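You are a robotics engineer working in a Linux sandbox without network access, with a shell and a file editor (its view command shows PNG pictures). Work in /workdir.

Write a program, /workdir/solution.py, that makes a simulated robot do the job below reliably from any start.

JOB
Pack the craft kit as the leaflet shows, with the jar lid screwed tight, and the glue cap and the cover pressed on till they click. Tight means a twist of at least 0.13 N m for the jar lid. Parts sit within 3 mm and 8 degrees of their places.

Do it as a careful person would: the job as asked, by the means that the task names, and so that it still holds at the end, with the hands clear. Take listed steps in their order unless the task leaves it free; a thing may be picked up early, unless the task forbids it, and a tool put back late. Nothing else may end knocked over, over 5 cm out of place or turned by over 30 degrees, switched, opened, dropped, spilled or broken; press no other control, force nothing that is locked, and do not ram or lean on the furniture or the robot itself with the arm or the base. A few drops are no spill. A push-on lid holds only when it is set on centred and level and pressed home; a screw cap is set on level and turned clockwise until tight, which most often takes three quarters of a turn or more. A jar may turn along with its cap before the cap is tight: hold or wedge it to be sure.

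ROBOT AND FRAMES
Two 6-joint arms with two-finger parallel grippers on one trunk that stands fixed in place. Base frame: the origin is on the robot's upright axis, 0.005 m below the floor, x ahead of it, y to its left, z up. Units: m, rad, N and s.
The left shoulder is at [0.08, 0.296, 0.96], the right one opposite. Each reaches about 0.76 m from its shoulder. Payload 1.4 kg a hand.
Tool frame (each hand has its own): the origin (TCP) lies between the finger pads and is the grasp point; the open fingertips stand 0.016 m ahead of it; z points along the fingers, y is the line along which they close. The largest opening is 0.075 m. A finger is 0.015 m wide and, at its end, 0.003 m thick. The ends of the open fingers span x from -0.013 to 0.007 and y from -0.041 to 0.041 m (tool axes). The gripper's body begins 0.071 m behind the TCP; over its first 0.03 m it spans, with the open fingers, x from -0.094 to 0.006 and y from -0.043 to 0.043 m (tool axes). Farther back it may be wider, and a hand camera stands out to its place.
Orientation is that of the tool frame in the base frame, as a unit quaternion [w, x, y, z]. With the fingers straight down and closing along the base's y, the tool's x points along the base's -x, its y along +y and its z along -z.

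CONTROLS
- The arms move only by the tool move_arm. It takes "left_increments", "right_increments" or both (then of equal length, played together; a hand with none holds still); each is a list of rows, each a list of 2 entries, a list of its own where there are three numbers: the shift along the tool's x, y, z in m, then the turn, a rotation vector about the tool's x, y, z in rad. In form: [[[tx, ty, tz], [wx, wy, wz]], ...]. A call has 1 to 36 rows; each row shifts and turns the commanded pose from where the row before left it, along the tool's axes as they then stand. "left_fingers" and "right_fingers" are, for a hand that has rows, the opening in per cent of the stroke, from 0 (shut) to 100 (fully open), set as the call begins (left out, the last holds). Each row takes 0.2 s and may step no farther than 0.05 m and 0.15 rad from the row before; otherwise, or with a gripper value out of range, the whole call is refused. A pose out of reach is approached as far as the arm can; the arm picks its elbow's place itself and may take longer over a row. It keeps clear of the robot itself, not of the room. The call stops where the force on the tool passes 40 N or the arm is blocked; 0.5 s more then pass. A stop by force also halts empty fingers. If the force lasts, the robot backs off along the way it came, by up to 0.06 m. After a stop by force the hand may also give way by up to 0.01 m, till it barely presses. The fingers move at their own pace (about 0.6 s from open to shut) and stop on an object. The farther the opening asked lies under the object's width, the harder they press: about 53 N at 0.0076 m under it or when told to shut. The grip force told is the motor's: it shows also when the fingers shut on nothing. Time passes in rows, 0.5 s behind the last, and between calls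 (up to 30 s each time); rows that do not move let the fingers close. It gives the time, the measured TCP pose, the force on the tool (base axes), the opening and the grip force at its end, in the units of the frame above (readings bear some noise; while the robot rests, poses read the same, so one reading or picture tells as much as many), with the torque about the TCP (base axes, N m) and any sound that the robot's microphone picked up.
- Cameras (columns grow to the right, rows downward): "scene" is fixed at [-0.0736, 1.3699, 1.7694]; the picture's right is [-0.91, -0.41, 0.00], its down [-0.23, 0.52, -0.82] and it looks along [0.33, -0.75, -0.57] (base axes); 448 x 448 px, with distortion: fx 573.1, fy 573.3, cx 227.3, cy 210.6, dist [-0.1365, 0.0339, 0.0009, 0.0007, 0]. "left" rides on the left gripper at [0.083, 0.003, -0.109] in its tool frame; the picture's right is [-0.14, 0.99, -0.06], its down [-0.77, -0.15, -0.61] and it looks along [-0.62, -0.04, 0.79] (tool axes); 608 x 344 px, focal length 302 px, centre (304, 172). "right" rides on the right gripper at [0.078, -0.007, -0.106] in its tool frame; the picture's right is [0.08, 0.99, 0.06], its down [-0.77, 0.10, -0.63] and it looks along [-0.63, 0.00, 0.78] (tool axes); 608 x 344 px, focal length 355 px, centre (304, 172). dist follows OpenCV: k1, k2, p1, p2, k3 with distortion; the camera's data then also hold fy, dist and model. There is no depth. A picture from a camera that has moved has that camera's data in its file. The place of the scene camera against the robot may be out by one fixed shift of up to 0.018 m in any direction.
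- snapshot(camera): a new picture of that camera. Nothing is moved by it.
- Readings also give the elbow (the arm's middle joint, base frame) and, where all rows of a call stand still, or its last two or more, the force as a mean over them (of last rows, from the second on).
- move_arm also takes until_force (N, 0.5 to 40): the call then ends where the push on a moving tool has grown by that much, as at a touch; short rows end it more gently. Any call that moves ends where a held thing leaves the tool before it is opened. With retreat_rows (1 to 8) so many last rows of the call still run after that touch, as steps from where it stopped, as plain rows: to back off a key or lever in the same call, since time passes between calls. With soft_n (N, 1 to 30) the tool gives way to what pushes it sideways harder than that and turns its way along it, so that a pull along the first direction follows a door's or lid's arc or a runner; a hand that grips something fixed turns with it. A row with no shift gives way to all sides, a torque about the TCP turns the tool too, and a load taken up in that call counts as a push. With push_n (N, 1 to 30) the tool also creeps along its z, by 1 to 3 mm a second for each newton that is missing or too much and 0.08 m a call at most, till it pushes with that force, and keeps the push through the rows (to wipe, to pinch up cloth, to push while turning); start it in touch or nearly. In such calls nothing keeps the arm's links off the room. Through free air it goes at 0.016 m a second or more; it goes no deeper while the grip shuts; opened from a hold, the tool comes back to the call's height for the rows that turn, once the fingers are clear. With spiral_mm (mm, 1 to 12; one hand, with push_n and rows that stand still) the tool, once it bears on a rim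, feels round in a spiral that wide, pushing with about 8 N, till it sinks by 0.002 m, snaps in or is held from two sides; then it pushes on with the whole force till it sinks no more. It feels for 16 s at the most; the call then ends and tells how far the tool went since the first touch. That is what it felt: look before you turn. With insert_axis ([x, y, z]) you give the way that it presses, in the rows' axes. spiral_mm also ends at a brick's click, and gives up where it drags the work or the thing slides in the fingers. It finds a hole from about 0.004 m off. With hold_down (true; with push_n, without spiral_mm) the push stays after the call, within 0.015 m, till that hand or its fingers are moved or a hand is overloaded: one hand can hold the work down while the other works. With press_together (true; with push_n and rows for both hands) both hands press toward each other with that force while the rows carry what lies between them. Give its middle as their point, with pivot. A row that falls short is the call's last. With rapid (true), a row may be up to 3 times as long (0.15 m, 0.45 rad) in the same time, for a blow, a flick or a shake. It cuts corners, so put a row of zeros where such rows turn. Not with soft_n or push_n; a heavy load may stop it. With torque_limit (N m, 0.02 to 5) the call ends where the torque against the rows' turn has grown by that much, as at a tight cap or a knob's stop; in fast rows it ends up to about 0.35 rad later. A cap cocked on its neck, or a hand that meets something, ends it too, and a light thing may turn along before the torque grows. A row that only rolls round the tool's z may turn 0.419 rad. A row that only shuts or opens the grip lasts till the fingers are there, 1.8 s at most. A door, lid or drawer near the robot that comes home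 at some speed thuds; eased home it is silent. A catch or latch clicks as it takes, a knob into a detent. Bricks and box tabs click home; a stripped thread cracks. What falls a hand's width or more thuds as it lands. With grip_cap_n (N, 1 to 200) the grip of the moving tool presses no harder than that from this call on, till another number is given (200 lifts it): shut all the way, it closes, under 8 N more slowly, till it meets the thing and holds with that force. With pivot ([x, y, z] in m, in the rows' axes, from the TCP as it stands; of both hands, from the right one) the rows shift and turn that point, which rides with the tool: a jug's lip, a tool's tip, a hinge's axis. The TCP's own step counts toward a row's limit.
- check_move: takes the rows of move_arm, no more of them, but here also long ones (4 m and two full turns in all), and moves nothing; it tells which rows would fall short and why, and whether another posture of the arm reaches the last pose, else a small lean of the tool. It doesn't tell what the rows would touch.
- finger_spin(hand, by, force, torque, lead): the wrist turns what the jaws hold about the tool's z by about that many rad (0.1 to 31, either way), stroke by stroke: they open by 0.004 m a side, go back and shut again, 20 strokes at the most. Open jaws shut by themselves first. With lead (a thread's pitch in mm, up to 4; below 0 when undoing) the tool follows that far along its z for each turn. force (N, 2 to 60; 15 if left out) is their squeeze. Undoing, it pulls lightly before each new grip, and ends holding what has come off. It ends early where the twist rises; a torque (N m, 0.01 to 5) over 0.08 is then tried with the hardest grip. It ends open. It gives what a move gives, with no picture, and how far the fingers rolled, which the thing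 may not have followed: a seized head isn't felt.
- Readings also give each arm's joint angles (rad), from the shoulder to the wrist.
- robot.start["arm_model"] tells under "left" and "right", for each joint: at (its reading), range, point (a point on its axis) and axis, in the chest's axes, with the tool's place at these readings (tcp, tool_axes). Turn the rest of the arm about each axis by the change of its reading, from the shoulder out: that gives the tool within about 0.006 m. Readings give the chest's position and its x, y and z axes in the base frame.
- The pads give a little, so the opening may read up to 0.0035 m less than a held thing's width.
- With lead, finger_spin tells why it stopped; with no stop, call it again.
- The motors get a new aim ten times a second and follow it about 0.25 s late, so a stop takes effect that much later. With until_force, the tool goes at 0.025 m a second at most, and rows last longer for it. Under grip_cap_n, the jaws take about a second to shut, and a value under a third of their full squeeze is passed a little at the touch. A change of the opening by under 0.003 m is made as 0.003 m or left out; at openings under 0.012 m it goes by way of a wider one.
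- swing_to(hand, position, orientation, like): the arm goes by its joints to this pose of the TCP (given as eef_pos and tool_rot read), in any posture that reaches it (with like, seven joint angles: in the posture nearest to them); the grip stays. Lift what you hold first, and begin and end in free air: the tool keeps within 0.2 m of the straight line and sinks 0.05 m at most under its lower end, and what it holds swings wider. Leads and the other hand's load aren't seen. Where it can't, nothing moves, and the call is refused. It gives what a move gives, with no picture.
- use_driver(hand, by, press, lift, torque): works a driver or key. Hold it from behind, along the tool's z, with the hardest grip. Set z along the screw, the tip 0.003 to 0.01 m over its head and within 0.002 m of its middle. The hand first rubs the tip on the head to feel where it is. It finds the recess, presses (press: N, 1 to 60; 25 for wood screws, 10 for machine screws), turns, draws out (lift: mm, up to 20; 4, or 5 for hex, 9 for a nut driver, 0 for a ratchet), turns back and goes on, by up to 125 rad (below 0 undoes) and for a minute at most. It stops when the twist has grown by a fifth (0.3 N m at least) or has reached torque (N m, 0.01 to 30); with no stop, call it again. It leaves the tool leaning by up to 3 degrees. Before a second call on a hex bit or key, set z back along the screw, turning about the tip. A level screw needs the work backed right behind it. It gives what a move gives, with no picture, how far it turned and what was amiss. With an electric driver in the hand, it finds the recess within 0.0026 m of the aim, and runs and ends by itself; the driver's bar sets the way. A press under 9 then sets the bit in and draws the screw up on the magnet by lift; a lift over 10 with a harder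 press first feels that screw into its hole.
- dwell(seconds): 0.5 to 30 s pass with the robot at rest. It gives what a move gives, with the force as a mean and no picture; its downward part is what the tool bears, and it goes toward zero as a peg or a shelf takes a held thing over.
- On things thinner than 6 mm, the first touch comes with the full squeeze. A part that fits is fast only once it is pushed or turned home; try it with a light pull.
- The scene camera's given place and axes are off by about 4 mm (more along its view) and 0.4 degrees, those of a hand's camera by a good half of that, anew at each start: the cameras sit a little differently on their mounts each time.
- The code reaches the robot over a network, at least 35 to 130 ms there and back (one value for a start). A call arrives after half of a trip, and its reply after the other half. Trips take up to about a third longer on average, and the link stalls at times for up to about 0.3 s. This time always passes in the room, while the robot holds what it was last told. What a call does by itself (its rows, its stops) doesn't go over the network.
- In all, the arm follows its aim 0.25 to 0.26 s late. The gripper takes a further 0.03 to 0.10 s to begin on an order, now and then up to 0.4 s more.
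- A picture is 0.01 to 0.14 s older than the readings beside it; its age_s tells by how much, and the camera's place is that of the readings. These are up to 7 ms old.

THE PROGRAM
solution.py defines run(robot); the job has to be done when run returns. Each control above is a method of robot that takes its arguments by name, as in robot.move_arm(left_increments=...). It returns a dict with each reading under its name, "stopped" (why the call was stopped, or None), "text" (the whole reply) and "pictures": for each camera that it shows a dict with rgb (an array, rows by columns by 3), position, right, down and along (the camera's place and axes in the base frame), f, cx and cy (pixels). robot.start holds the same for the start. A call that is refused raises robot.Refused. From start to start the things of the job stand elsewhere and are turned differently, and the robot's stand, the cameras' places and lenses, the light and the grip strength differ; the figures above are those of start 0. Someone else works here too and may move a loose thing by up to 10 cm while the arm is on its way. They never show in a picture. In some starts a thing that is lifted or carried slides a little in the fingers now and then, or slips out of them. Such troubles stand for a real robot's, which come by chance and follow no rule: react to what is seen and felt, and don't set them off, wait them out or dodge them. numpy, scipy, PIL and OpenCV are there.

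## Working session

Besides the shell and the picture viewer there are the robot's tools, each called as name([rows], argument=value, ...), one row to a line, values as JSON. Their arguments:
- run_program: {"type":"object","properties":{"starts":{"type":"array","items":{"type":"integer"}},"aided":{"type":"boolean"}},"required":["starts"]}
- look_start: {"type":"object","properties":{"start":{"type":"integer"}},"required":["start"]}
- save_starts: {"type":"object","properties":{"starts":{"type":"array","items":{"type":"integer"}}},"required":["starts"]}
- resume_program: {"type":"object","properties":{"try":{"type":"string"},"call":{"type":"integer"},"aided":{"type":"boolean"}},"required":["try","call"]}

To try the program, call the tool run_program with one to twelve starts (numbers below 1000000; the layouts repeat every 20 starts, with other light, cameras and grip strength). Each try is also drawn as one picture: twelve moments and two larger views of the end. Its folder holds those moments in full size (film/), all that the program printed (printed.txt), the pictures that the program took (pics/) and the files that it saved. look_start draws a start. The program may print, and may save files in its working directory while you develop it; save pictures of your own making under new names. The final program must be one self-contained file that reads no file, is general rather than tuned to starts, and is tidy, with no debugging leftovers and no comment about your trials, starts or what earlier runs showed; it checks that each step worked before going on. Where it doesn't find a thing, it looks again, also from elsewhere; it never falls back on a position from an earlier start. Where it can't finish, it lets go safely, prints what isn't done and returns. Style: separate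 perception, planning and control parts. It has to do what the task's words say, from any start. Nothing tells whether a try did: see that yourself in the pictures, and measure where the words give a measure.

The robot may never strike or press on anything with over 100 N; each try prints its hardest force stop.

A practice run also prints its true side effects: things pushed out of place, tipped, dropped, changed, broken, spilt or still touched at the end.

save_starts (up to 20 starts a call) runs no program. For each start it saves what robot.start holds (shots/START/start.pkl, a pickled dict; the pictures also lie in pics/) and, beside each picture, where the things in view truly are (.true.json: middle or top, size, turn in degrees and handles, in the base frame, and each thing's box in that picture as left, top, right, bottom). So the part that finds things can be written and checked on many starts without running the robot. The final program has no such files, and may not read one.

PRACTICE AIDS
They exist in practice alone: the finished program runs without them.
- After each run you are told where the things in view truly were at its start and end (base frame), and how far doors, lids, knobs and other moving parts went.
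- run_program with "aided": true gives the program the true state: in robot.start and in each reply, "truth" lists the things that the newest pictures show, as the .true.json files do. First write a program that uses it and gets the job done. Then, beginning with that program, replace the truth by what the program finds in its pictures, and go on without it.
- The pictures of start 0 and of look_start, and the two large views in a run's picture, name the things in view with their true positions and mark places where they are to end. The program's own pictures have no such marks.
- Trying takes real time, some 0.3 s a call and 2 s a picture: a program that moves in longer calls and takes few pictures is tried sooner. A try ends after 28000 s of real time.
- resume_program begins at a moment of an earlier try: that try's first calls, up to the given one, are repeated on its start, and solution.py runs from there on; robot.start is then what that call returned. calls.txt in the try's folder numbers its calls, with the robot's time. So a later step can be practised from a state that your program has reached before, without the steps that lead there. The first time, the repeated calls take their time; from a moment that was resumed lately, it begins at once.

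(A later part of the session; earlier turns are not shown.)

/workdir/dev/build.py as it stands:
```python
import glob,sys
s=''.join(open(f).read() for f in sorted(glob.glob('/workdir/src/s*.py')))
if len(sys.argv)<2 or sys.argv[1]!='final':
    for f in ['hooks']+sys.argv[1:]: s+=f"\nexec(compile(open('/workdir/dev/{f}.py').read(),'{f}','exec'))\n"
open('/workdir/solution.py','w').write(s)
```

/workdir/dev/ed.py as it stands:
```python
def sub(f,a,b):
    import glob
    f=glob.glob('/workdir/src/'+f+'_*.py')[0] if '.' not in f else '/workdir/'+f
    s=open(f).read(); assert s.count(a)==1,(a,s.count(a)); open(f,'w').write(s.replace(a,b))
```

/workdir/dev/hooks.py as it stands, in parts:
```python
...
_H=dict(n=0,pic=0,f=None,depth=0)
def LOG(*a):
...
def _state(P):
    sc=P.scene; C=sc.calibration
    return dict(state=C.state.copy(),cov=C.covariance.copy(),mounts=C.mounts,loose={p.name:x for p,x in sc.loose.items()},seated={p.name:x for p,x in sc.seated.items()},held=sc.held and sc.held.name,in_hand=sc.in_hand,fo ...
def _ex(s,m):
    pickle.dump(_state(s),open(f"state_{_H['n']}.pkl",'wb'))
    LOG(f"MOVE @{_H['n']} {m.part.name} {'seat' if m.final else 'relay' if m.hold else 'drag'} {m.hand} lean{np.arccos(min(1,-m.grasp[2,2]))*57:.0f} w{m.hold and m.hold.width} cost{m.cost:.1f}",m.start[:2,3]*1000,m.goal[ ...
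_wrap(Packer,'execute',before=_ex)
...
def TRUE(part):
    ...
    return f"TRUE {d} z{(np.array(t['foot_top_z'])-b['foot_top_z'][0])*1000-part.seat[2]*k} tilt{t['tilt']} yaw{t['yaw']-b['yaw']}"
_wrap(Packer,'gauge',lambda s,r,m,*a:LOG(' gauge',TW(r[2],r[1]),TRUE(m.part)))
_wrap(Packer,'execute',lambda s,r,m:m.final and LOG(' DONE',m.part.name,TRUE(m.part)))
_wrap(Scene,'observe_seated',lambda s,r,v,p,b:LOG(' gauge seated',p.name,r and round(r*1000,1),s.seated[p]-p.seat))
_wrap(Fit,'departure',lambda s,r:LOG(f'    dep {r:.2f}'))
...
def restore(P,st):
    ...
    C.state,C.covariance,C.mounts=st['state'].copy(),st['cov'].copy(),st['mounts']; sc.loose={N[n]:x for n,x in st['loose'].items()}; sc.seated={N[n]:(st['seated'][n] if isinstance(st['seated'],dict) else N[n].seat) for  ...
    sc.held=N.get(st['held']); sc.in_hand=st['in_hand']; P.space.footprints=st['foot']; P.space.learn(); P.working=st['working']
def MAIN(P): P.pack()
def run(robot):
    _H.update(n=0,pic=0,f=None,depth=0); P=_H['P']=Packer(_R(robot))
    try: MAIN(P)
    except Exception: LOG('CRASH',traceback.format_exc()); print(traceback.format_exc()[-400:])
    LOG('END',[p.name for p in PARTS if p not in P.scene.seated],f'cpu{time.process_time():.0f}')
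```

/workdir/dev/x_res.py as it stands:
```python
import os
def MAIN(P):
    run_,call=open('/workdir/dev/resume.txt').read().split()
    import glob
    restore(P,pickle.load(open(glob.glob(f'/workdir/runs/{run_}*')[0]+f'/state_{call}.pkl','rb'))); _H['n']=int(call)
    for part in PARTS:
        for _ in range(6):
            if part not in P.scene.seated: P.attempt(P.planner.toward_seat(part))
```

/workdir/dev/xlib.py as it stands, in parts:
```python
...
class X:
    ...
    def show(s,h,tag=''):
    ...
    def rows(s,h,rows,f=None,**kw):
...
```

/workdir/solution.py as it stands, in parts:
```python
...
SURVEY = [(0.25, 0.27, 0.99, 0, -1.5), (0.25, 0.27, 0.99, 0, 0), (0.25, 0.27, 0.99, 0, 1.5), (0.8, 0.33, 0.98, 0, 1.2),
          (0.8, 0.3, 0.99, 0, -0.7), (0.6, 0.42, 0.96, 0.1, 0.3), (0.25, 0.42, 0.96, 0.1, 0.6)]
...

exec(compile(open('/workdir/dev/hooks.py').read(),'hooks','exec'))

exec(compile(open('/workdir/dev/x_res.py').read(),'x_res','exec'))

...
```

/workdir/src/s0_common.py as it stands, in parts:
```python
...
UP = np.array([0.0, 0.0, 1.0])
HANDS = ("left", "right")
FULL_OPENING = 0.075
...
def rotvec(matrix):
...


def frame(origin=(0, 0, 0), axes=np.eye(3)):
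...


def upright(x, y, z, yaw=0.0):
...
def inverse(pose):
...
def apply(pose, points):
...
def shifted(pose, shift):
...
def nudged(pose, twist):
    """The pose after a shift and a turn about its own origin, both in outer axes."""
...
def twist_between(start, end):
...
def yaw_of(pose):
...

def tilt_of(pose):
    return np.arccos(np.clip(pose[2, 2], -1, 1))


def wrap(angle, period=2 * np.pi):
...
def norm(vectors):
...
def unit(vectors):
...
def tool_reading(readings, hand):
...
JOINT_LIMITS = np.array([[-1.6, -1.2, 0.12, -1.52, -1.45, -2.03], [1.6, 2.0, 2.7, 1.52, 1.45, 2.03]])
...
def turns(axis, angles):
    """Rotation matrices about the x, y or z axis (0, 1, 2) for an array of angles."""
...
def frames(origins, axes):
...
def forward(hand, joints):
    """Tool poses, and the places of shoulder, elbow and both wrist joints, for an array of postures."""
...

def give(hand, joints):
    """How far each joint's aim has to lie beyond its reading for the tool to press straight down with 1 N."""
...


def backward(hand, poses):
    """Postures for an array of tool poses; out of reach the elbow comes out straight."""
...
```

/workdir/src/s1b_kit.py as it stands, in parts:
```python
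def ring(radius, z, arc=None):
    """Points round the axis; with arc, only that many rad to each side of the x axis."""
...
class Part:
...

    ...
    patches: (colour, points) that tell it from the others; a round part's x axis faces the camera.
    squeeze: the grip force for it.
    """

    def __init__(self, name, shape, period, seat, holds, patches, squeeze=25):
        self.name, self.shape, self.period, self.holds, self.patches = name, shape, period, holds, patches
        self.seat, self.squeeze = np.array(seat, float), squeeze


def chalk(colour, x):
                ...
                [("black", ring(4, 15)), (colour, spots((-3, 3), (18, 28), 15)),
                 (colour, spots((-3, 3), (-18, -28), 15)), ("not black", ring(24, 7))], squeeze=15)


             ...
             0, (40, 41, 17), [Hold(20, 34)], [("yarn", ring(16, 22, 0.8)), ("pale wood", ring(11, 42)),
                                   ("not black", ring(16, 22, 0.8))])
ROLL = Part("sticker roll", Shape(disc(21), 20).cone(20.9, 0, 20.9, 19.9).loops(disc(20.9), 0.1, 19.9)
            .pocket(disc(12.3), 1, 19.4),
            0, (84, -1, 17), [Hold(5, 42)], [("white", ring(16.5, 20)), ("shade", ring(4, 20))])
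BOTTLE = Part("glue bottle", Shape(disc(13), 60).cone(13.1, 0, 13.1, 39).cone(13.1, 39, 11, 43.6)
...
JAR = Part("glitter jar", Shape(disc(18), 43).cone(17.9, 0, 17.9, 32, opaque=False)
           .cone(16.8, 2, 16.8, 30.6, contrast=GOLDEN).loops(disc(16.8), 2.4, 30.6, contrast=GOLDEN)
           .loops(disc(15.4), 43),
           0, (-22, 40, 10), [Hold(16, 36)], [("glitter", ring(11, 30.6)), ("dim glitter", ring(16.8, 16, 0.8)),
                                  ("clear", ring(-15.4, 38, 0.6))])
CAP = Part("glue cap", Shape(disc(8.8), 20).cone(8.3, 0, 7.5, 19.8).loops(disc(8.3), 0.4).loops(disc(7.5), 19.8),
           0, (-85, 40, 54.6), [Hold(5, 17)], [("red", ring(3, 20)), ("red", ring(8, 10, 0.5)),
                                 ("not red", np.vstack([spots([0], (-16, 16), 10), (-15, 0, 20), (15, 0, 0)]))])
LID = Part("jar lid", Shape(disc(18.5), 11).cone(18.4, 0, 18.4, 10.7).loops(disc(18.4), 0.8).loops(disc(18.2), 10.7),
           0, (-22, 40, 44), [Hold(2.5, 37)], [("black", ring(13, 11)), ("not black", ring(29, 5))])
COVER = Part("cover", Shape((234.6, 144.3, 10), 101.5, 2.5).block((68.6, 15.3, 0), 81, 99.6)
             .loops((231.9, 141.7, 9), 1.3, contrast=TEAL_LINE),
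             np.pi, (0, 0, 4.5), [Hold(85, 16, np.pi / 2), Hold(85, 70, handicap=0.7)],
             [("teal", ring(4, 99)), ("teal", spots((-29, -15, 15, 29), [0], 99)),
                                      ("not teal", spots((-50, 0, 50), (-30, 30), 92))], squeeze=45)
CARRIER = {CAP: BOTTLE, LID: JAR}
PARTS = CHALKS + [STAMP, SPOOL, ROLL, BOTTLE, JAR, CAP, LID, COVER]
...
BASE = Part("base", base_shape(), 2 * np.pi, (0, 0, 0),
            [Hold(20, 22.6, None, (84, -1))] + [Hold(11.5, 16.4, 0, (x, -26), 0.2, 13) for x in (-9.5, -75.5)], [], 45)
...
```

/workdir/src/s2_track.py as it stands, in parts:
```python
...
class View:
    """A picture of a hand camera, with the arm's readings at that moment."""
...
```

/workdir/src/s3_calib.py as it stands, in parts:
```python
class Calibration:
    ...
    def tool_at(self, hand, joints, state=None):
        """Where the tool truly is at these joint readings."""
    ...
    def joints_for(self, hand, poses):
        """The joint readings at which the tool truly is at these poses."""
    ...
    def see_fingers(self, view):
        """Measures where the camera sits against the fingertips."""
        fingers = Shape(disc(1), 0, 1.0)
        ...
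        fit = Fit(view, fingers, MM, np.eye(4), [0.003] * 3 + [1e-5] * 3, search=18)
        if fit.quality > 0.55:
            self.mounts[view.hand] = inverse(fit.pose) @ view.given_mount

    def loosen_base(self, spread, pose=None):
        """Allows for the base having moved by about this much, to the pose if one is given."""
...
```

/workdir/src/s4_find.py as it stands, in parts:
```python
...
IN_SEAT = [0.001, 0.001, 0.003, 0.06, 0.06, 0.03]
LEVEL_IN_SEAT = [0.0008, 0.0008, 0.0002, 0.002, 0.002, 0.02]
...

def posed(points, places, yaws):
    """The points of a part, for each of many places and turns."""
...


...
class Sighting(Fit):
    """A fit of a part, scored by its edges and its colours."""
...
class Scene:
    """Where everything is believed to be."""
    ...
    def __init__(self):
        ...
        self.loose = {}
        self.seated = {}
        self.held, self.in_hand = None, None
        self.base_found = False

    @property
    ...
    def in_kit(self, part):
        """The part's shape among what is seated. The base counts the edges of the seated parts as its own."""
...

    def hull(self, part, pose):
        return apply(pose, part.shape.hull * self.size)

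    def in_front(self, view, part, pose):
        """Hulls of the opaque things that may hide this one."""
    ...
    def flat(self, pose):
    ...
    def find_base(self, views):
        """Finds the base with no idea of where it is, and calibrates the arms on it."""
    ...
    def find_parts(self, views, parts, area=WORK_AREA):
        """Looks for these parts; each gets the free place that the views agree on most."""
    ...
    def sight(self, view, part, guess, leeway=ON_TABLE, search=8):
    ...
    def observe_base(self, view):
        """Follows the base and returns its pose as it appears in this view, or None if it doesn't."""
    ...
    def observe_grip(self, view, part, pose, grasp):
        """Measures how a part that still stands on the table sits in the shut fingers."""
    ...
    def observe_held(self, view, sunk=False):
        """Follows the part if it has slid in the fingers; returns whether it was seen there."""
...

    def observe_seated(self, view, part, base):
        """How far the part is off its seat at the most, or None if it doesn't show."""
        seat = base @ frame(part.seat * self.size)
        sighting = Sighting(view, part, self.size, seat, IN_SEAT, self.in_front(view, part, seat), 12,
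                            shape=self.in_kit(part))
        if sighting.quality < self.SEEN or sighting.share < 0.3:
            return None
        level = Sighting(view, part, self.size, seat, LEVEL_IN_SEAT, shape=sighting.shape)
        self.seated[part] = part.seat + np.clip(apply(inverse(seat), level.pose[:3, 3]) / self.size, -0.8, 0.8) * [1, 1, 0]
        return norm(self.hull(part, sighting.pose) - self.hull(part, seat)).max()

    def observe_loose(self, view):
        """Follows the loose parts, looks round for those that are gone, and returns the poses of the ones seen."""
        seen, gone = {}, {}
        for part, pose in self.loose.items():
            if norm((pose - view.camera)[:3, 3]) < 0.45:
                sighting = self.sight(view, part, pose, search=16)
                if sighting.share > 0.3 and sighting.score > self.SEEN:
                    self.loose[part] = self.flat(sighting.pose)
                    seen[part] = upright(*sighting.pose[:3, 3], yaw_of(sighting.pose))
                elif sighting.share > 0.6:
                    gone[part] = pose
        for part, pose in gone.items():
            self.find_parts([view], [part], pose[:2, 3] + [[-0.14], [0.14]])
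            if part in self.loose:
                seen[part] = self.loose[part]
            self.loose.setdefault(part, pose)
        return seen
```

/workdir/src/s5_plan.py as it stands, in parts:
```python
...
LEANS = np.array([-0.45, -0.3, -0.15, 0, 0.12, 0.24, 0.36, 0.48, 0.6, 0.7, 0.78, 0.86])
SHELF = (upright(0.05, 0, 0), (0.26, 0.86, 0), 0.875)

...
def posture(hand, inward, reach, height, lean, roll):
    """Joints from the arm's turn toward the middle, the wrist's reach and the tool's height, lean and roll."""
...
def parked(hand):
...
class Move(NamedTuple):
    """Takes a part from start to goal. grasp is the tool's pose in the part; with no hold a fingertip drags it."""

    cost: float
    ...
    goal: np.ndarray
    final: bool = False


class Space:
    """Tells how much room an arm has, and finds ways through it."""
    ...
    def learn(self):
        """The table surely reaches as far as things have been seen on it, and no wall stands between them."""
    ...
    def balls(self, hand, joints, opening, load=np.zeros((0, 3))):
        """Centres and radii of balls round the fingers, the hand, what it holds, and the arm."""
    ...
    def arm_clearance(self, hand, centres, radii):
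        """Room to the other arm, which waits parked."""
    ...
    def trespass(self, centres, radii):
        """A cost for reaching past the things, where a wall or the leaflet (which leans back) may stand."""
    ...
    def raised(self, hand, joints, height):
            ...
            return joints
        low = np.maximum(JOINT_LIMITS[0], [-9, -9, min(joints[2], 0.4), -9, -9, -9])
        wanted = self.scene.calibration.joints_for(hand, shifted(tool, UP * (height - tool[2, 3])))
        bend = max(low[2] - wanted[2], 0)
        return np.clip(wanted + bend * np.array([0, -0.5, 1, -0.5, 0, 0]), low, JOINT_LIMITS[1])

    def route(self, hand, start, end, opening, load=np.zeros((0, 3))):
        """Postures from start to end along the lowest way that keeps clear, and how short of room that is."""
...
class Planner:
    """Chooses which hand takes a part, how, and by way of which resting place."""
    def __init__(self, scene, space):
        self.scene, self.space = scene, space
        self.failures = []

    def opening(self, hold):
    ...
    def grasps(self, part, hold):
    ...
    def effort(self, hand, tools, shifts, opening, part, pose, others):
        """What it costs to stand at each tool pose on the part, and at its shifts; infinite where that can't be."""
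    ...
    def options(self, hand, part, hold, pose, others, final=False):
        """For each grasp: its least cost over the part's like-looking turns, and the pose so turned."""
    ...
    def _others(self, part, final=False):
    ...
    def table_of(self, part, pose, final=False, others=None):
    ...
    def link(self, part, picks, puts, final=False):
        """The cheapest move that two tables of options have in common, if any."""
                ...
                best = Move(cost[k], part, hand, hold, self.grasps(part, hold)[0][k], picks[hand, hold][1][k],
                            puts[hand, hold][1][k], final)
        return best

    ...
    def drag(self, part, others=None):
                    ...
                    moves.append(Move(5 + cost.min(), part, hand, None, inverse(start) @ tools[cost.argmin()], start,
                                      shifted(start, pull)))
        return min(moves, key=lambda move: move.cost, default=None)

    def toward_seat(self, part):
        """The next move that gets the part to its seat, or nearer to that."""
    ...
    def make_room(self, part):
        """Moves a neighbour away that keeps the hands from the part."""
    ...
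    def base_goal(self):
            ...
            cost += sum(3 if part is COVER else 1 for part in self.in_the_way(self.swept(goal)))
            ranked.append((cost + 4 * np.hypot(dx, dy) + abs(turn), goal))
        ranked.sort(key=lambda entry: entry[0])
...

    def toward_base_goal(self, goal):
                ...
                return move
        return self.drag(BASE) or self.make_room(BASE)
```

```bash
cd /workdir && cat > src/s6_control.py <<'E'
# ======================================================================================
# Control
# ======================================================================================

STILL = [[0, 0, 0], [0, 0, 0]]
DEAD_BAND = np.array([0.0004, 0.002, 0.0013, 0.0035, 0.0045, 0.0038])  # how far each joint trails its aim
GUARD_FORCE = 22
TIGHT_TWIST = 0.22
MOST_STEPS = 30


class Setback(Exception):
    """A step didn't work out."""


class Arms:
    """Motions of the two arms, in calibrated poses."""

    def __init__(self, robot, calibration):
        self.robot, self.calibration, self.readings = robot, calibration, robot.start
        self.slack = {hand: np.zeros(6) for hand in HANDS}
        self.push, self.heard = 0.0, ""

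    def joints(self, hand):
        return backward(hand, tool_reading(self.readings, hand))

    def tool(self, hand):
        return self.calibration.tool_at(hand, self.joints(hand))

    def opening(self, hand):
        return self.readings[hand + "_opening"]

    def load(self, hand):
        return self.readings[hand + "_wrist_force"][2]

    def twist(self, hand):
        return self.readings[hand + "_moment"][2]

    def look(self, hand):
        return self.calibration.place(View(self.robot.snapshot(camera=hand)["pictures"][hand], self.readings, hand))

    def play(self, hand, rows, opening=None, **options):
        if opening is not None:
            options[hand + "_fingers"] = float(np.clip(100 * opening / FULL_OPENING, 0, 100))
        for k in range(0, len(rows), 36):
            try:
                self.readings = self.robot.move_arm(**{hand + "_increments": rows[k:k + 36]}, **options)
            except self.robot.Refused as refusal:
                raise Setback(f"refused: {refusal}") from refusal
            self.heard += "".join(line for line in self.readings["text"].splitlines() if line.startswith("heard"))
            if self.readings["stopped"]:
                raise Setback(self.readings["stopped"])

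    def _aim(self, hand, aims, rest, **options):
        steps = [inverse(a) @ b for a, b in itertools.pairwise(forward(hand, aims)[0])]
        self.play(hand, [[s[:3, 3].tolist(), rotvec(s).tolist()] for s in steps] + [STILL] * rest, **options)

    def follow(self, hand, path, pace=0.04, swing=0.135, rest=1, **options):
        """Runs through the postures at up to pace metres and swing radians a row, easing in and out."""
        path = np.vstack([np.linspace(a, b, 4) for a, b in itertools.pairwise(path)])
        twists = np.array([twist_between(a, b) for a, b in itertools.pairwise(forward(hand, path)[0])])
        gone = np.r_[0, np.cumsum(np.maximum(norm(twists[:, :3]) / pace, norm(twists[:, 3:]) / swing) + 1e-9)]
        speeds = np.r_[0.3, 0.7, np.ones(int(gone[-1]) - 1), 0.7, 0.3] if gone[-1] > 1 else np.ones(1)
        stops = np.r_[0, np.cumsum(speeds)] * gone[-1] / speeds.sum()
        path = np.stack([np.interp(stops, gone, column) for column in path.T], -1)
        aims = [path[0] + self.slack[hand]]
        for before, joints in itertools.pairwise(path):
            self.slack[hand] = np.clip(self.slack[hand] + 4 * (joints - before), -DEAD_BAND, DEAD_BAND)
            aims.append(joints + self.slack[hand])
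        self._aim(hand, aims + self.push * give(hand, path), rest, **options)

    def straight(self, hand, *targets, pace=0.015, **options):
        poses = [nudged(a, t * twist_between(a, b)) for a, b in itertools.pairwise([self.tool(hand), *targets])
                 for t in np.linspace(0, 1, 6)]
        path = self.calibration.joints_for(hand, np.array(poses))
        self.follow(hand, [self.joints(hand), *limited(path[1:] + self.joints(hand) - path[0])], pace, **options)

    def lift(self, hand, height, **options):
        self.straight(hand, shifted(self.tool(hand), UP * height), **options)

    def reach(self, hand, target, tolerance, **options):
        """Goes straight to a pose in free air and makes up for what the soft joints leave."""
        for gain in (1, 0.9, 0.6, 0.6):
            self.straight(hand, nudged(self.tool(hand), gain * twist_between(self.tool(hand), target)), **options)
            miss = twist_between(self.tool(hand), target)
            if norm(miss[:3] * [1, 1, 0.6]) < tolerance and norm(miss[3:]) < 12 * tolerance:
                return
        if norm(miss[:3]) > 0.005:
            raise Setback("the hand doesn't get to its place")

    def bear(self, hand, force):
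        """Presses straight down with this force on what the tool touches, or nearly touches."""
        for _ in range(8):
            joints, change = self.joints(hand), np.clip(force - self.load(hand), -12, 7)
            if abs(change) < 2:
                break
            self._aim(hand, joints + np.outer(self.load(hand) + np.linspace(0, change, 3), give(hand, joints)), 3)
        self.push = force

    def ease(self, hand):
        if self.load(hand) > 5:
            self.bear(hand, 2.5)
        self.push = 0.0


class Packer:
    """Carries the leaflet's steps out."""

    def __init__(self, robot):
        self.scene = Scene()
        self.calibration, self.space = self.scene.calibration, Space(self.scene)
        self.planner, self.arms = Planner(self.scene, self.space), Arms(robot, self.calibration)
        self.working, self.given_up, self.strokes = None, set(), 0

    # ---- getting about and looking

    def travel(self, hand, joints, opening=None, pace=0.045):
        if self.working not in (None, hand):
            self.park()
        scene, self.working = self.scene, hand
        load = scene.hull(scene.held, scene.in_hand) if scene.held else np.zeros((0, 3))
        path, short = self.space.route(hand, self.arms.joints(hand), limited(joints),
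                                       self.arms.opening(hand) if opening is None else opening, load)
        if short > 0.02:
            raise Setback("no clear way")
        self.arms.follow(hand, path, pace, rest=2, opening=opening)

    def park(self):
        if self.working:
            self.travel(self.working, parked(self.working), 0.02)
        self.working = None

    def begin(self):
        for hand in HANDS:
            self.calibration.see_fingers(self.arms.look(hand))
            self.arms.follow(hand, [self.arms.joints(hand), parked(hand)], rest=2)
            if hand not in self.calibration.mounts:
                self.calibration.see_fingers(self.arms.look(hand))

    def look_from(self, hand, joints):
        self.travel(hand, joints, 0.003)
        return self.arms.look(hand)

    def observe(self, hand):
        """Looks, and returns the poses of the base and the loose parts that show."""
        view = self.arms.look(hand)
        base = self.scene.observe_base(view)
        return {BASE: base, **self.scene.observe_loose(view)}

    def survey(self):
        """Looks all over the table for the base and the missing parts."""
        scene = self.scene
        views = [self.look_from(hand, joints) for hand, joints in self.planner.lookouts()]
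        if not scene.base_found:
            scene.find_base(views)
        if not scene.base_found:
            raise Setback("the base doesn't show")
        scene.find_parts([self.calibration.place(view) for view in views], scene.missing())
        self.space.learn()

    def search(self, part):
        """Looks for a part round where it was last."""
        place, views = self.scene.last_places[part], []
        for hand, joints in self.planner.lookouts_on(place):
            views.append(self.look_from(hand, joints))
            self.scene.observe_base(views[-1])
            self.scene.find_parts(views, [part], around(place))
            if part in self.scene.loose:
                return

    def inspect(self, parts):
        """Makes sure that these parts sit in their seats."""
        scene, doubts = self.scene, dict.fromkeys(parts, 0)
        for hand, joints in self.planner.lookouts_on(self.calibration.base[:3, 3]):
            view = self.look_from(hand, joints)
            base = scene.observe_base(view)
            for part in list(doubts) if base is not None else ():
                verdict = scene.observe_seated(view, part, base)
                doubts[part] += verdict is False
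                if verdict:
                    del doubts[part]
            if not doubts:
                return
        wrong = [part for part, count in doubts.items() if count > 1]
        for part in wrong:
            scene.lose(part, scene.seat(part))
        if wrong:
            raise Setback(f"the {wrong[0].name} isn't in its seat")

    # ---- taking and leaving

    def locate(self, move):
        """Looks at the part that the hand is near, and returns its pose if that is still about as planned."""
        seen = self.observe(move.hand)
        if move.part in self.scene.seated and seen[BASE] is not None:
            seen[move.part] = self.scene.seat(move.part, seen[BASE])
        if seen.get(move.part) is None:
            self.scene.lose(move.part, move.start)
            raise Setback(f"the {move.part.name} isn't where it was")
        pose = turned_like(move.part, seen[move.part], move.start)
        change = twist_between(move.start, level(pose))
        if norm(change[:3]) > 0.012 or norm(change[3:]) > 0.15:
            raise Setback(f"the {move.part.name} has moved")
        return pose

    def holds(self, move):
        return abs(self.arms.opening(move.hand) + 0.001 - move.hold.width * self.scene.size) < 0.0045

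    def grip(self, move):
        """Shuts the fingers on the part and returns its pose."""
        hand, arms = move.hand, self.arms
        standoff = self.planner.standoff(move.part, move.hold, move.start @ move.grasp)
        self.travel(hand, self.calibration.joints_for(hand, shifted(move.start @ move.grasp, standoff)),
                    self.planner.opening(move.hold))
        arms.reach(hand, shifted(level(self.locate(move)) @ move.grasp, standoff - 0.008 * unit(standoff)), 0.0015)
        pose = self.locate(move)
        arms.reach(hand, level(pose) @ move.grasp, 0.0012, pace=0.005, until_force=GUARD_FORCE)
        arms.play(hand, [STILL] * 3, 0, grip_cap_n=move.part.squeeze)
        if not self.holds(move):
            raise Setback(f"the fingers missed the {move.part.name}")
        return pose

    def take(self, move):
        pose = self.grip(move)
        self.scene.observe_grip(self.arms.look(move.hand), move.part, pose, move.grasp)
        self.arms.lift(move.hand, 0.025, pace=0.008)

    def carry(self, move, height):
        """Brings the held part over its goal."""
        tool = shifted(move.goal, UP * height) @ inverse(self.scene.in_hand)
        self.travel(move.hand, self.calibration.joints_for(move.hand, tool), pace=0.03)
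        if not self.holds(move):
            raise Setback(f"the {move.part.name} has slipped out")

    def let_go(self, move):
        arms, hand = self.arms, move.hand
        arms.ease(hand)
        self.scene.held = None
        arms.play(hand, [STILL] * 2, self.planner.opening(move.hold) - 0.006 * (move.kind == "seat"))
        tool = arms.tool(hand)
        arms.straight(hand, shifted(tool, self.planner.standoff(move.part, move.hold, tool)), pace=0.008, rest=2)

    def set_down(self, move):
        arms, scene = self.arms, self.scene
        self.carry(move, 0.025)
        view = arms.look(move.hand)
        scene.observe_base(view)
        scene.observe_held(view)
        arms.reach(move.hand, shifted(move.goal, UP * 0.006) @ inverse(scene.in_hand), 0.0015, pace=0.005,
                   until_force=GUARD_FORCE)
        arms.straight(move.hand, shifted(move.goal, UP * -0.002) @ inverse(scene.in_hand), pace=0.003)
        scene.loose[move.part] = move.goal
        self.let_go(move)
        self.observe(move.hand)

    # ---- the kinds of move

    def relay(self, move):
        self.take(move)
        self.set_down(move)

    def slide(self, move):
        arms, hand, lift = self.arms, move.hand, UP * 0.002
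        self.grip(move)
        try:
            arms.straight(hand, shifted(arms.tool(hand), lift), shifted(move.goal @ move.grasp, lift), pace=0.008)
        finally:
            self.calibration.loosen_base(0.01, arms.tool(hand) @ inverse(move.grasp))
        self.let_go(move)
        self.observe(hand)

    def drag(self, move):
        arms, hand = self.arms, move.hand
        self.travel(hand, self.calibration.joints_for(hand, shifted(move.start @ move.grasp, UP * 0.025)), 0.0)
        tool, pull = level(self.locate(move)) @ move.grasp, (move.goal - move.start)[:3, 3]
        arms.reach(hand, shifted(tool, UP * 0.003), 0.0015, pace=0.005)
        arms.bear(hand, 6)
        arms.straight(hand, shifted(arms.tool(hand), pull), pace=0.005)
        arms.ease(hand)
        arms.lift(hand, 0.04, pace=0.01, rest=2)
        if move.part is BASE:
            self.calibration.loosen_base(0.03, move.goal)
        else:
            self.scene.loose[move.part] = move.goal
        self.observe(hand)

    def seat(self, move):
        part, scene = move.part, self.scene
        self.take(move)
        self.insert(move)
        clicked = part in (CAP, COVER) and self.press_home(move.hand)
        scene.seated[part] = scene.place(part)
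        if clicked:
            scene.fast.add(part)
        self.let_go(move)
        self.confirm(move)

    def press(self, move):
        self.grip(move)
        clicked = self.press_home(move.hand)
        self.let_go(move)
        if not clicked:
            self.scene.unseat(move.part)
            raise Setback(f"the {move.part.name} doesn't click")
        self.scene.fast.add(move.part)

    def screw(self, move):
        """One clockwise stroke on the lid, bearing down on the jar so that it doesn't turn along."""
        arms, hand = self.arms, move.hand
        axis = self.grip(move)
        arms.bear(hand, 10)
        for k in range(int(-yaw_of(inverse(move.start) @ move.goal) / 0.25)):
            arms.straight(hand, *(axis @ upright(0, 0, 0, -angle) @ inverse(axis) @ arms.tool(hand)
                                  for angle in (0.12, 0.25)), swing=0.06, rest=3)
            arms.look(hand)
            LOG(' gauge turn', arms.twist(hand), arms.readings[hand + '_wrist_force'], TRUE(LID), TRUE(JAR)[-13:])
            if arms.twist(hand) > 0.4:
                self.scene.fast.add(LID)
                break
        self.let_go(move)
        self.confirm(move)

    # ---- putting a part into its seat

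    def gauge(self, move, sunk=False):
        """Looks at the held part and its seat; returns the tool, the part and the seat as they appear."""
        scene, view = self.scene, self.arms.look(move.hand)
        base = scene.observe_base(view)
        if base is None or not (scene.observe_held(view, sunk) or sunk):
            raise Setback(f"lost sight of the {move.part.name} or its seat")
        pose = view.tool @ scene.in_hand
        seat = turned_like(move.part, scene.seat(move.part, base), pose)
        if norm((seat - move.goal)[:3, 3]) > 0.02:
            raise Setback("the base has moved")
        return view.tool, pose, seat

    def line_up(self, move, offset, tolerance):
        """Corrects by sight till the part hangs level at this offset from its seat; returns its height over it."""
        for attempt in range(7):
            tool, pose, seat = self.gauge(move)
            target, rim = shifted(seat, offset), move.part.shape.rim * self.scene.size
            misses = apply(target, rim) - apply(pose, rim)
            if norm(misses * [1, 1, 0.45]).max() < tolerance * (1 + 0.15 * attempt):
                return (pose - seat)[2, 3]
            self.arms.reach(move.hand, target @ inverse(pose) @ tool, tolerance, pace=0.005, until_force=GUARD_FORCE)
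        raise Setback(f"the {move.part.name} can't be lined up")

    def insert(self, move):
        """Lowers the part into its seat. Further attempts aim off along the line of sight, the least sure direction."""
        part, hand, arms = move.part, move.hand, self.arms
        entry = part.entry * self.scene.size
        self.carry(move, 0.075 if part is COVER else entry + 0.02)
        if part is COVER:
            self.line_up(move, UP * 0.072, 0.003)
        for aside in (0, 0, 0.0015, -0.0015, 0.003, -0.003):
            ahead = unit(np.cross(arms.tool(hand)[:3, 1], UP))
            height = self.line_up(move, UP * (entry + 0.003) + aside * ahead, 0.0011 if part is COVER else 0.0008)
            arms.lift(hand, -height + 0.003 * (part is LID) - 0.001, pace=0.003, rest=2)
            self.calibration.loosen_base(0.001)
            _, pose, seat = self.gauge(move, sunk=True)
            heights = apply(inverse(seat) @ pose, part.shape.rim * self.scene.size)[:, 2]
            if heights.max() < min(entry - 0.0015, 0.007):
                return
            arms.lift(hand, entry + 0.004, pace=0.006)
        raise Setback(f"the {part.name} doesn't go in")

    def press_home(self, hand):
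        """Presses harder and harder till there is a click; returns whether there was one."""
        for force in (6, 12, 18, 24, 29, 33):
            if "snap" in self.arms.heard or "click" in self.arms.heard:
                return True
            self.arms.bear(hand, force)
        return "snap" in self.arms.heard or "click" in self.arms.heard

    def confirm(self, move):
        view = self.arms.look(move.hand)
        base = self.scene.observe_base(view)
        if base is None or not self.scene.observe_seated(view, move.part, base):
            self.inspect([move.part])

    # ---- the job

    def execute(self, move):
        self.arms.heard = ""
        try:
            getattr(self, move.kind)(move)
        except Setback:
            self.planner.failures.append((move.hand, self.arms.tool(move.hand)))
            self.recover(move)
            raise

    def recover(self, move):
        """Leaves the hand empty and raised; a part that it still holds goes back to where it was taken."""
        scene, arms, hand = self.scene, self.arms, move.hand
        arms.ease(hand)
        if scene.held and self.holds(move):
            try:
                arms.lift(hand, 0.07 if move.part is COVER else 0.03, pace=0.008)
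                return self.set_down(move._replace(kind="relay", goal=move.start))
            except Setback as setback:
                print(setback)
        if scene.held:
            scene.lose(move.part, arms.tool(hand))
        if self.working == hand:
            arms.play(hand, [STILL] * 2, self.planner.opening(move.hold) if move.hold else 0)
            arms.lift(hand, 0.04, pace=0.01)

    def step(self, part):
        """Does the next thing that this part needs."""
        scene = self.scene
        if scene.base_found:
            for other in scene.missing():
                if other in scene.last_places and (other is part or other not in self.given_up):
                    self.search(other)
        if not scene.base_found or part in scene.missing() or set(scene.missing()) - self.given_up:
            self.survey()
        self.given_up = set(scene.missing())
        if part in self.given_up:
            raise Setback(f"the {part.name} doesn't show")
        move = self.planner.next_move(part)
        if not move:
            self.survey()
            raise Setback(f"no way to get at the {part.name}")
        if part is COVER and move.kind == "seat":
            self.inspect([other for other in scene.seated if other not in CARRIER.values()])
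        self.execute(move)

    def pack(self):
        self.begin()
        budget = dict.fromkeys(PARTS, MOST_STEPS)
        while (undone := self.scene.undone()) and budget[undone[0]] > 0:
            try:
                budget[undone[0]] -= 1
                self.step(undone[0])
            except Setback as setback:
                budget[undone[0]] -= 2
                print(setback)
        self.park()


def run(robot):
    packer = Packer(robot)
    try:
        packer.pack()
    except Setback as setback:
        print(setback)
    undone = packer.scene.undone()
    print("Not done: " + ", ".join(part.name for part in undone) if undone else "The kit is packed.")
E
cd dev && python - <<'E'
from ed import sub
sub('s0',"def tilt_of(pose):",'''def level(pose):
    return upright(*pose[:3, 3], yaw_of(pose))


def tilt_of(pose):''')
sub('s0',"def give(hand, joints):",'''def limited(joints, least_elbow=JOINT_LIMITS[0, 2]):
    """The nearest postures within the joints' limits; an arm that is too straight draws back along its length."""
    bend = np.maximum(least_elbow - joints[..., 2:3], 0)
    return np.clip(joints + bend * [0, -0.5, 1, -0.5, 0, 0], *JOINT_LIMITS)


def give(hand, joints):''')
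sub('s5',"""        low = np.maximum(JOINT_LIMITS[0], [-9, -9, min(joints[2], 0.4), -9, -9, -9])
""","")
sub('s5',"""        bend = max(low[2] - wanted[2], 0)
        return np.clip(wanted + bend * np.array([0, -0.5, 1, -0.5, 0, 0]), low, JOINT_LIMITS[1])
""","""        return limited(wanted, min(joints[2], 0.4))
""")
sub('s1b',"patches, squeeze=25):","patches, squeeze=25, entry=7):")
sub('s1b',"self.seat, self.squeeze = np.array(seat, float), squeeze\n",'''self.seat, self.squeeze, self.entry = np.array(seat, float), squeeze, entry


def turned_like(part, pose, model):
    """Of the poses in which the part looks the same, the one nearest to the model."""
    turn = yaw_of(inverse(pose) @ model)
    return pose @ upright(0, 0, 0, turn - wrap(turn, part.period) if part.period else turn)
''')
sub('s1b',"squeeze: the grip force for it.","squeeze: the grip force for it. entry: how far over its seat it begins to engage.")
sub('s1b','("not black", ring(24, 7))], squeeze=15)','("not black", ring(24, 7))])')
sub('s1b','("not black", ring(16, 22, 0.8))])','("not black", ring(16, 22, 0.8))], entry=24)')
sub('s1b','("shade", ring(4, 20))])','("shade", ring(4, 20))], entry=12)')
sub('s1b','(15, 0, 0)]))])','(15, 0, 0)]))], entry=16)')
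sub('s1b','("not black", ring(29, 5))])','("not black", ring(29, 5))], entry=9.5)')
sub('s1b','92))], squeeze=45)','92))], squeeze=45, entry=12.5)')
# scene
sub('s4',"""        self.seated = {}
""","""        self.seated = {}
        self.fast = set()
        self.last_places = {}
""")
sub('s4',"""    def hull(self, part, pose):""",'''    def missing(self):
        return [part for part in PARTS if part not in self.loose and part not in self.seated]

    def undone(self):
        return [part for part in PARTS if part not in (self.fast if part in (CAP, LID, COVER) else self.seated)]

    def unseat(self, part):
        self.loose[part] = self.seat(part)
        del self.seated[part]

    def lose(self, part, pose):
        """Notes that the part has gone from about this pose."""
        self.last_places[part] = np.r_[pose[:2, 3], self.calibration.table]
        self.loose.pop(part, None)
        self.seated.pop(part, None)
        self.fast.discard(part)
        self.held = None if part is self.held else self.held
        self.base_found &= part is not BASE

    def hull(self, part, pose):''')
sub('s4',"def posed(points",'''def around(place):
    return place[:2] + np.array([[-0.15], [0.15]])


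def posed(points''')
s=open('../src/s4_find.py').read(); a=s.index("    def observe_seated"); s=s[:a]+'''    def observe_seated(self, view, part, base):
        """Whether the part is seen in its seat; None if this view can't tell."""
        seat, shape = base @ frame(part.seat * self.size), self.in_kit(part)
        hidden_by = self.in_front(view, part, seat)
        free = Sighting(view, part, self.size, seat, IN_SEAT, hidden_by, 12, shape=shape)
        if free.share < 0.4 or free.count < 25:
            return None
        off = inverse(seat) @ free.pose
        highest = 0.0055 if part is LID and part not in self.fast else 0.0025
        if free.quality < self.SEEN or norm(off[:2, 3]) > 0.0028 or off[2, 3] > highest or tilt_of(off) > 0.09:
            return False
        if part.seat[2] < 20:
            off = inverse(seat) @ Sighting(view, part, self.size, seat, LEVEL_IN_SEAT, hidden_by, shape=shape).pose
            self.seated[part] = part.seat + np.r_[np.clip(off[:2, 3] / self.size, -0.8, 0.8), 0]
        return True

    def observe_loose(self, view):
        """Follows the loose parts, looks round for those that are gone, and returns the poses of the ones seen."""
        seen, gone = {}, []
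        for part, pose in list(self.loose.items()):
            if norm((pose - view.camera)[:3, 3]) < 0.45:
                sighting = self.sight(view, part, pose, search=16)
                if sighting.share > 0.3 and (sighting.score > self.SEEN or
                                             sighting.quality > 0.55 and sighting.colours > 0.03):
                    self.loose[part] = self.flat(sighting.pose)
                    seen[part] = level(sighting.pose)
                elif sighting.share > 0.6:
                    self.lose(part, pose)
                    gone.append(part)
        for part in gone:
            self.find_parts([view], [part], around(self.last_places[part]))
        return seen | {part: self.loose[part] for part in gone if part in self.loose}


'''
open('../src/s4_find.py','w').write(s)
# planner
sub('s5','''    """Takes a part from start to goal. grasp is the tool's pose in the part; with no hold a fingertip drags it."""
''','''    """Takes a part from start to goal. grasp is the tool's pose in the part.

    Kinds: seat, relay (to a resting place), slide (the base), drag (with the fingertips on top), press, screw.
    """
''')
sub('s5',"    final: bool = False\n","    kind: str\n")
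sub('s5',"puts[hand, hold][1][k], final)",'puts[hand, hold][1][k], "seat" if final else "slide" if part is BASE else "relay")')
sub('s5',"shifted(start, pull)))",'shifted(start, pull), "drag"))')
sub('s5',"        self.failures = []\n",'''        self.failures, self.rounds = [], 0

    def lookouts(self):
        """Hands and postures from which the whole table shows; each round has somewhat different ones."""
        shift = np.array([0.08, 0.025, -0.015, 0, 0.4]) * np.sin(2.1 * self.rounds)
        self.rounds += 1
        return [(hand, posture(hand, *(station + np.r_[abs(shift[0]), shift[1:]]))) for hand in HANDS for station in SURVEY]

    def lookouts_on(self, place, count=3):
        """Hands and postures from which this place shows well, each from another side."""
        calibration, ranked, chosen = self.scene.calibration, [], []
        for hand in HANDS:
            joints = np.array([posture(hand, inward, reach, calibration.table + 0.19, lean, roll) for inward, reach, lean, roll
                               in itertools.product(np.arange(-0.2, 0.9, 0.2), (0.24, 0.32, 0.4, 0.45), (0, 0.15),
                                                    np.arange(-1.8, 1.9, 0.45))])
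            cameras = calibration.tool_at(hand, joints) @ calibration.mounts[hand]
            x, y, z = np.einsum("ni,nij->jn", place - cameras[:, :3, 3], cameras[:, :3, :3])
            centres, radii = self.space.balls(hand, joints, 0)
            cost = np.hypot(np.arctan2(x, z) / 2, np.arctan2(y, z) + 0.2) + 2 * np.abs(z - 0.3)
            cost += self.space.trespass(centres, radii) + 9 * (self.space.arm_clearance(hand, centres, radii) < 0.02)
            ranked += zip(cost, [hand] * len(cost), joints, cameras[:, :3, 3])
        for _, hand, joints, eye in sorted(ranked, key=lambda entry: entry[0]):
            if len(chosen) < count and all(norm(eye - other) > 0.08 for *_, other in chosen):
                chosen.append((hand, joints, eye))
        return [(hand, joints) for hand, joints, _ in chosen]
''')
sub('s5',"SHELF = (","""SURVEY = np.array([(0.25, 0.27, 0.99, 0, -1.5), (0.25, 0.27, 0.99, 0, 0), (0.25, 0.27, 0.99, 0, 1.5),
                   (0.8, 0.33, 0.98, 0, 1.2), (0.8, 0.3, 0.99, 0, -0.7), (0.6, 0.42, 0.96, 0.1, 0.3),
                   (0.25, 0.42, 0.96, 0.1, 0.6)])
SHELF = (""")
sub('s5',"cost + 4 * np.hypot(dx, dy) + abs(turn), goal","cost + 4 * np.hypot(dx, dy) + abs(turn) + 0.6 * (norm([dx, dy, turn]) > 0.01), goal")
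sub('s5',"""        return self.drag(BASE) or self.make_room(BASE)
""",'''        return self.drag(BASE) or self.make_room(BASE)

    def stroke(self):
        """The longest and easiest clockwise stroke on the jar's lid."""
        seat, hold, step, moves = self.scene.seat(LID), LID.holds[0]._replace(height=4), np.pi / 12, []
        grasp = self.grasps(LID, hold)[0][LEANS == 0][0]
        poses = seat @ frames(0, turns(2, -step * np.arange(33)))
        for hand in HANDS:
            cost = self.effort(hand, poses @ grasp, [UP * 0.03], self.opening(hold), LID, seat, self._others(LID, True))
            moves += [Move(cost[k:k + n + 1].max() - n * step, LID, hand, hold, grasp, poses[k], poses[k + n], "screw")
                      for k in range(24) for n in range(2, 9)]
        return min((move for move in moves if move.cost < np.inf), key=lambda move: move.cost, default=None)

    def next_move(self, part):
        """What to do next for this part. The base is brought within easy reach first."""
        scene, base = self.scene, self.scene.calibration.base
        if part is LID and part in scene.seated:
            return self.stroke() or self.drag(BASE)
        if part in scene.seated:
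            table = self.table_of(part, scene.seat(part), True)
            move = self.link(part, table, table)
            return move and move._replace(kind="press")
        if not scene.seated or not self.workable(base):
            goal = self.base_goal()
            move = goal is not None and not np.allclose(goal, base) and self.toward_base_goal(goal)
            if move:
                return move
        return self.toward_seat(part)
''')
sub('s3',"""        if fit.quality > 0.55:
            self.mounts[view.hand] = inverse(fit.pose) @ view.given_mount
""","""        self.mounts[view.hand] = inverse(fit.pose if fit.quality > 0.55 else np.eye(4)) @ view.given_mount
        return fit.quality > 0.55
""")
sub('s3','against the fingertips."""','against the open fingertips; returns whether they were made out."""')
sub('s6',"""            self.calibration.see_fingers(self.arms.look(hand))
            self.arms.follow(hand, [self.arms.joints(hand), parked(hand)], rest=2)
            if hand not in self.calibration.mounts:
""","""            measured = self.calibration.see_fingers(self.arms.look(hand))
            self.arms.follow(hand, [self.arms.joints(hand), parked(hand)], rest=2)
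            if not measured:
""")
s=open('hooks.py').read()
s=s.replace("{'seat' if m.final else 'relay' if m.hold else 'drag'}","{m.kind}").replace("m.final and LOG","m.kind in('seat','screw','press') and LOG").replace("lambda s,r,m,*a:LOG(' gauge'","lambda s,r,m,**a:LOG(' gauge'+'S'*len(a)")
s=s.replace("LOG(' gauge seated',p.name,r and round(r*1000,1),s.seated[p]-p.seat)","LOG(' seated' if r else ' DOUBT',p.name,r,TRUE(p))")
s=s.replace("foot=P.space","fast=[p.name for p in sc.fast],foot=P.space").replace("sc.held=N.get","sc.fast={N[n] for n in st.get('fast',['glue cap'])}; sc.held=N.get").replace("[p.name for p in PARTS if p not in P.scene.seated]","[p.name for p in P.scene.undone()]")
open('hooks.py','w').write(s)
open('x_res.py','w').write('''def MAIN(P):
    import glob
    run_,call=open('/workdir/dev/resume.txt').read().split()
    restore(P,pickle.load(open(glob.glob(f'/workdir/runs/{run_}*')[0]+f'/state_{call}.pkl','rb'))); _H['n']=int(call)
    P.begin=lambda:None; P.pack()
''')
E
python build.py x_res
```

```text
(no output)
```

resume_program(try="015_start106", call=355, aided=true)

```text
start 106: the program ran to its end; ended at 1762 s after 855 calls; force stops 0; side effects: none; picture: runs/018_start106/film.png
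truly, at the start (base frame, m): kit base middle [0.497, 0.026, 0.767], turned -136.0 degrees; chalk pastel middle [0.522, 0.196, 0.755], turned 6.0 degrees; chalk pastel middle [0.388, 0.413, 0.755], turned -123.0 degrees; chalk pastel middle [0.361, 0.239, 0.755], turned 172.0 degrees; chalk pastel middle [0.287, -0.067, 0.755], turned -83.0 degrees; glue bottle middle [0.362, -0.269, 0.776], turned 129.0 degrees; glitter jar middle [0.347, 0.14, 0.768], turned -109.0 degrees; yarn spool middle [0.608, 0.163, 0.768], turned 56.0 degrees; sticker roll middle [0.406, -0.213, 0.757], turned -19.0 degrees; stamp block middle [0.591, 0.311, 0.761], turned -56.0 degrees; bottle cap middle [0.46, 0.188, 0.757], turned -178.0 degrees; jar lid middle [0.267, 0.385, 0.753], turned 83.0 degrees; kit cover middle [0.564, -0.295, 0.795], turned 141.0 degrees
truly, at the end (base frame, m): kit base middle [0.356, -0.041, 0.767], turned -127.0 degrees; chalk pastel middle [0.386, 0.042, 0.764], turned 53.0 degrees; chalk pastel middle [0.369, 0.017, 0.764], turned -127.0 degrees; chalk pastel middle [0.351, -0.008, 0.764], turned -127.0 degrees; chalk pastel middle [0.333, -0.032, 0.764], turned -126.0 degrees; glue bottle middle [0.432, 0.0, 0.785], turned 175.0 degrees; glitter jar middle [0.397, -0.047, 0.777], turned -102.0 degrees; yarn spool middle [0.437, -0.126, 0.768], turned 81.0 degrees; sticker roll middle [0.308, -0.102, 0.773], turned 55.0 degrees; stamp block middle [0.301, -0.053, 0.77], turned -127.0 degrees; bottle cap middle [0.432, 0.0, 0.809], turned 167.0 degrees; jar lid middle [0.397, -0.047, 0.795], turned 94.0 degrees; kit cover middle [0.564, -0.295, 0.795], turned 141.0 degrees
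```

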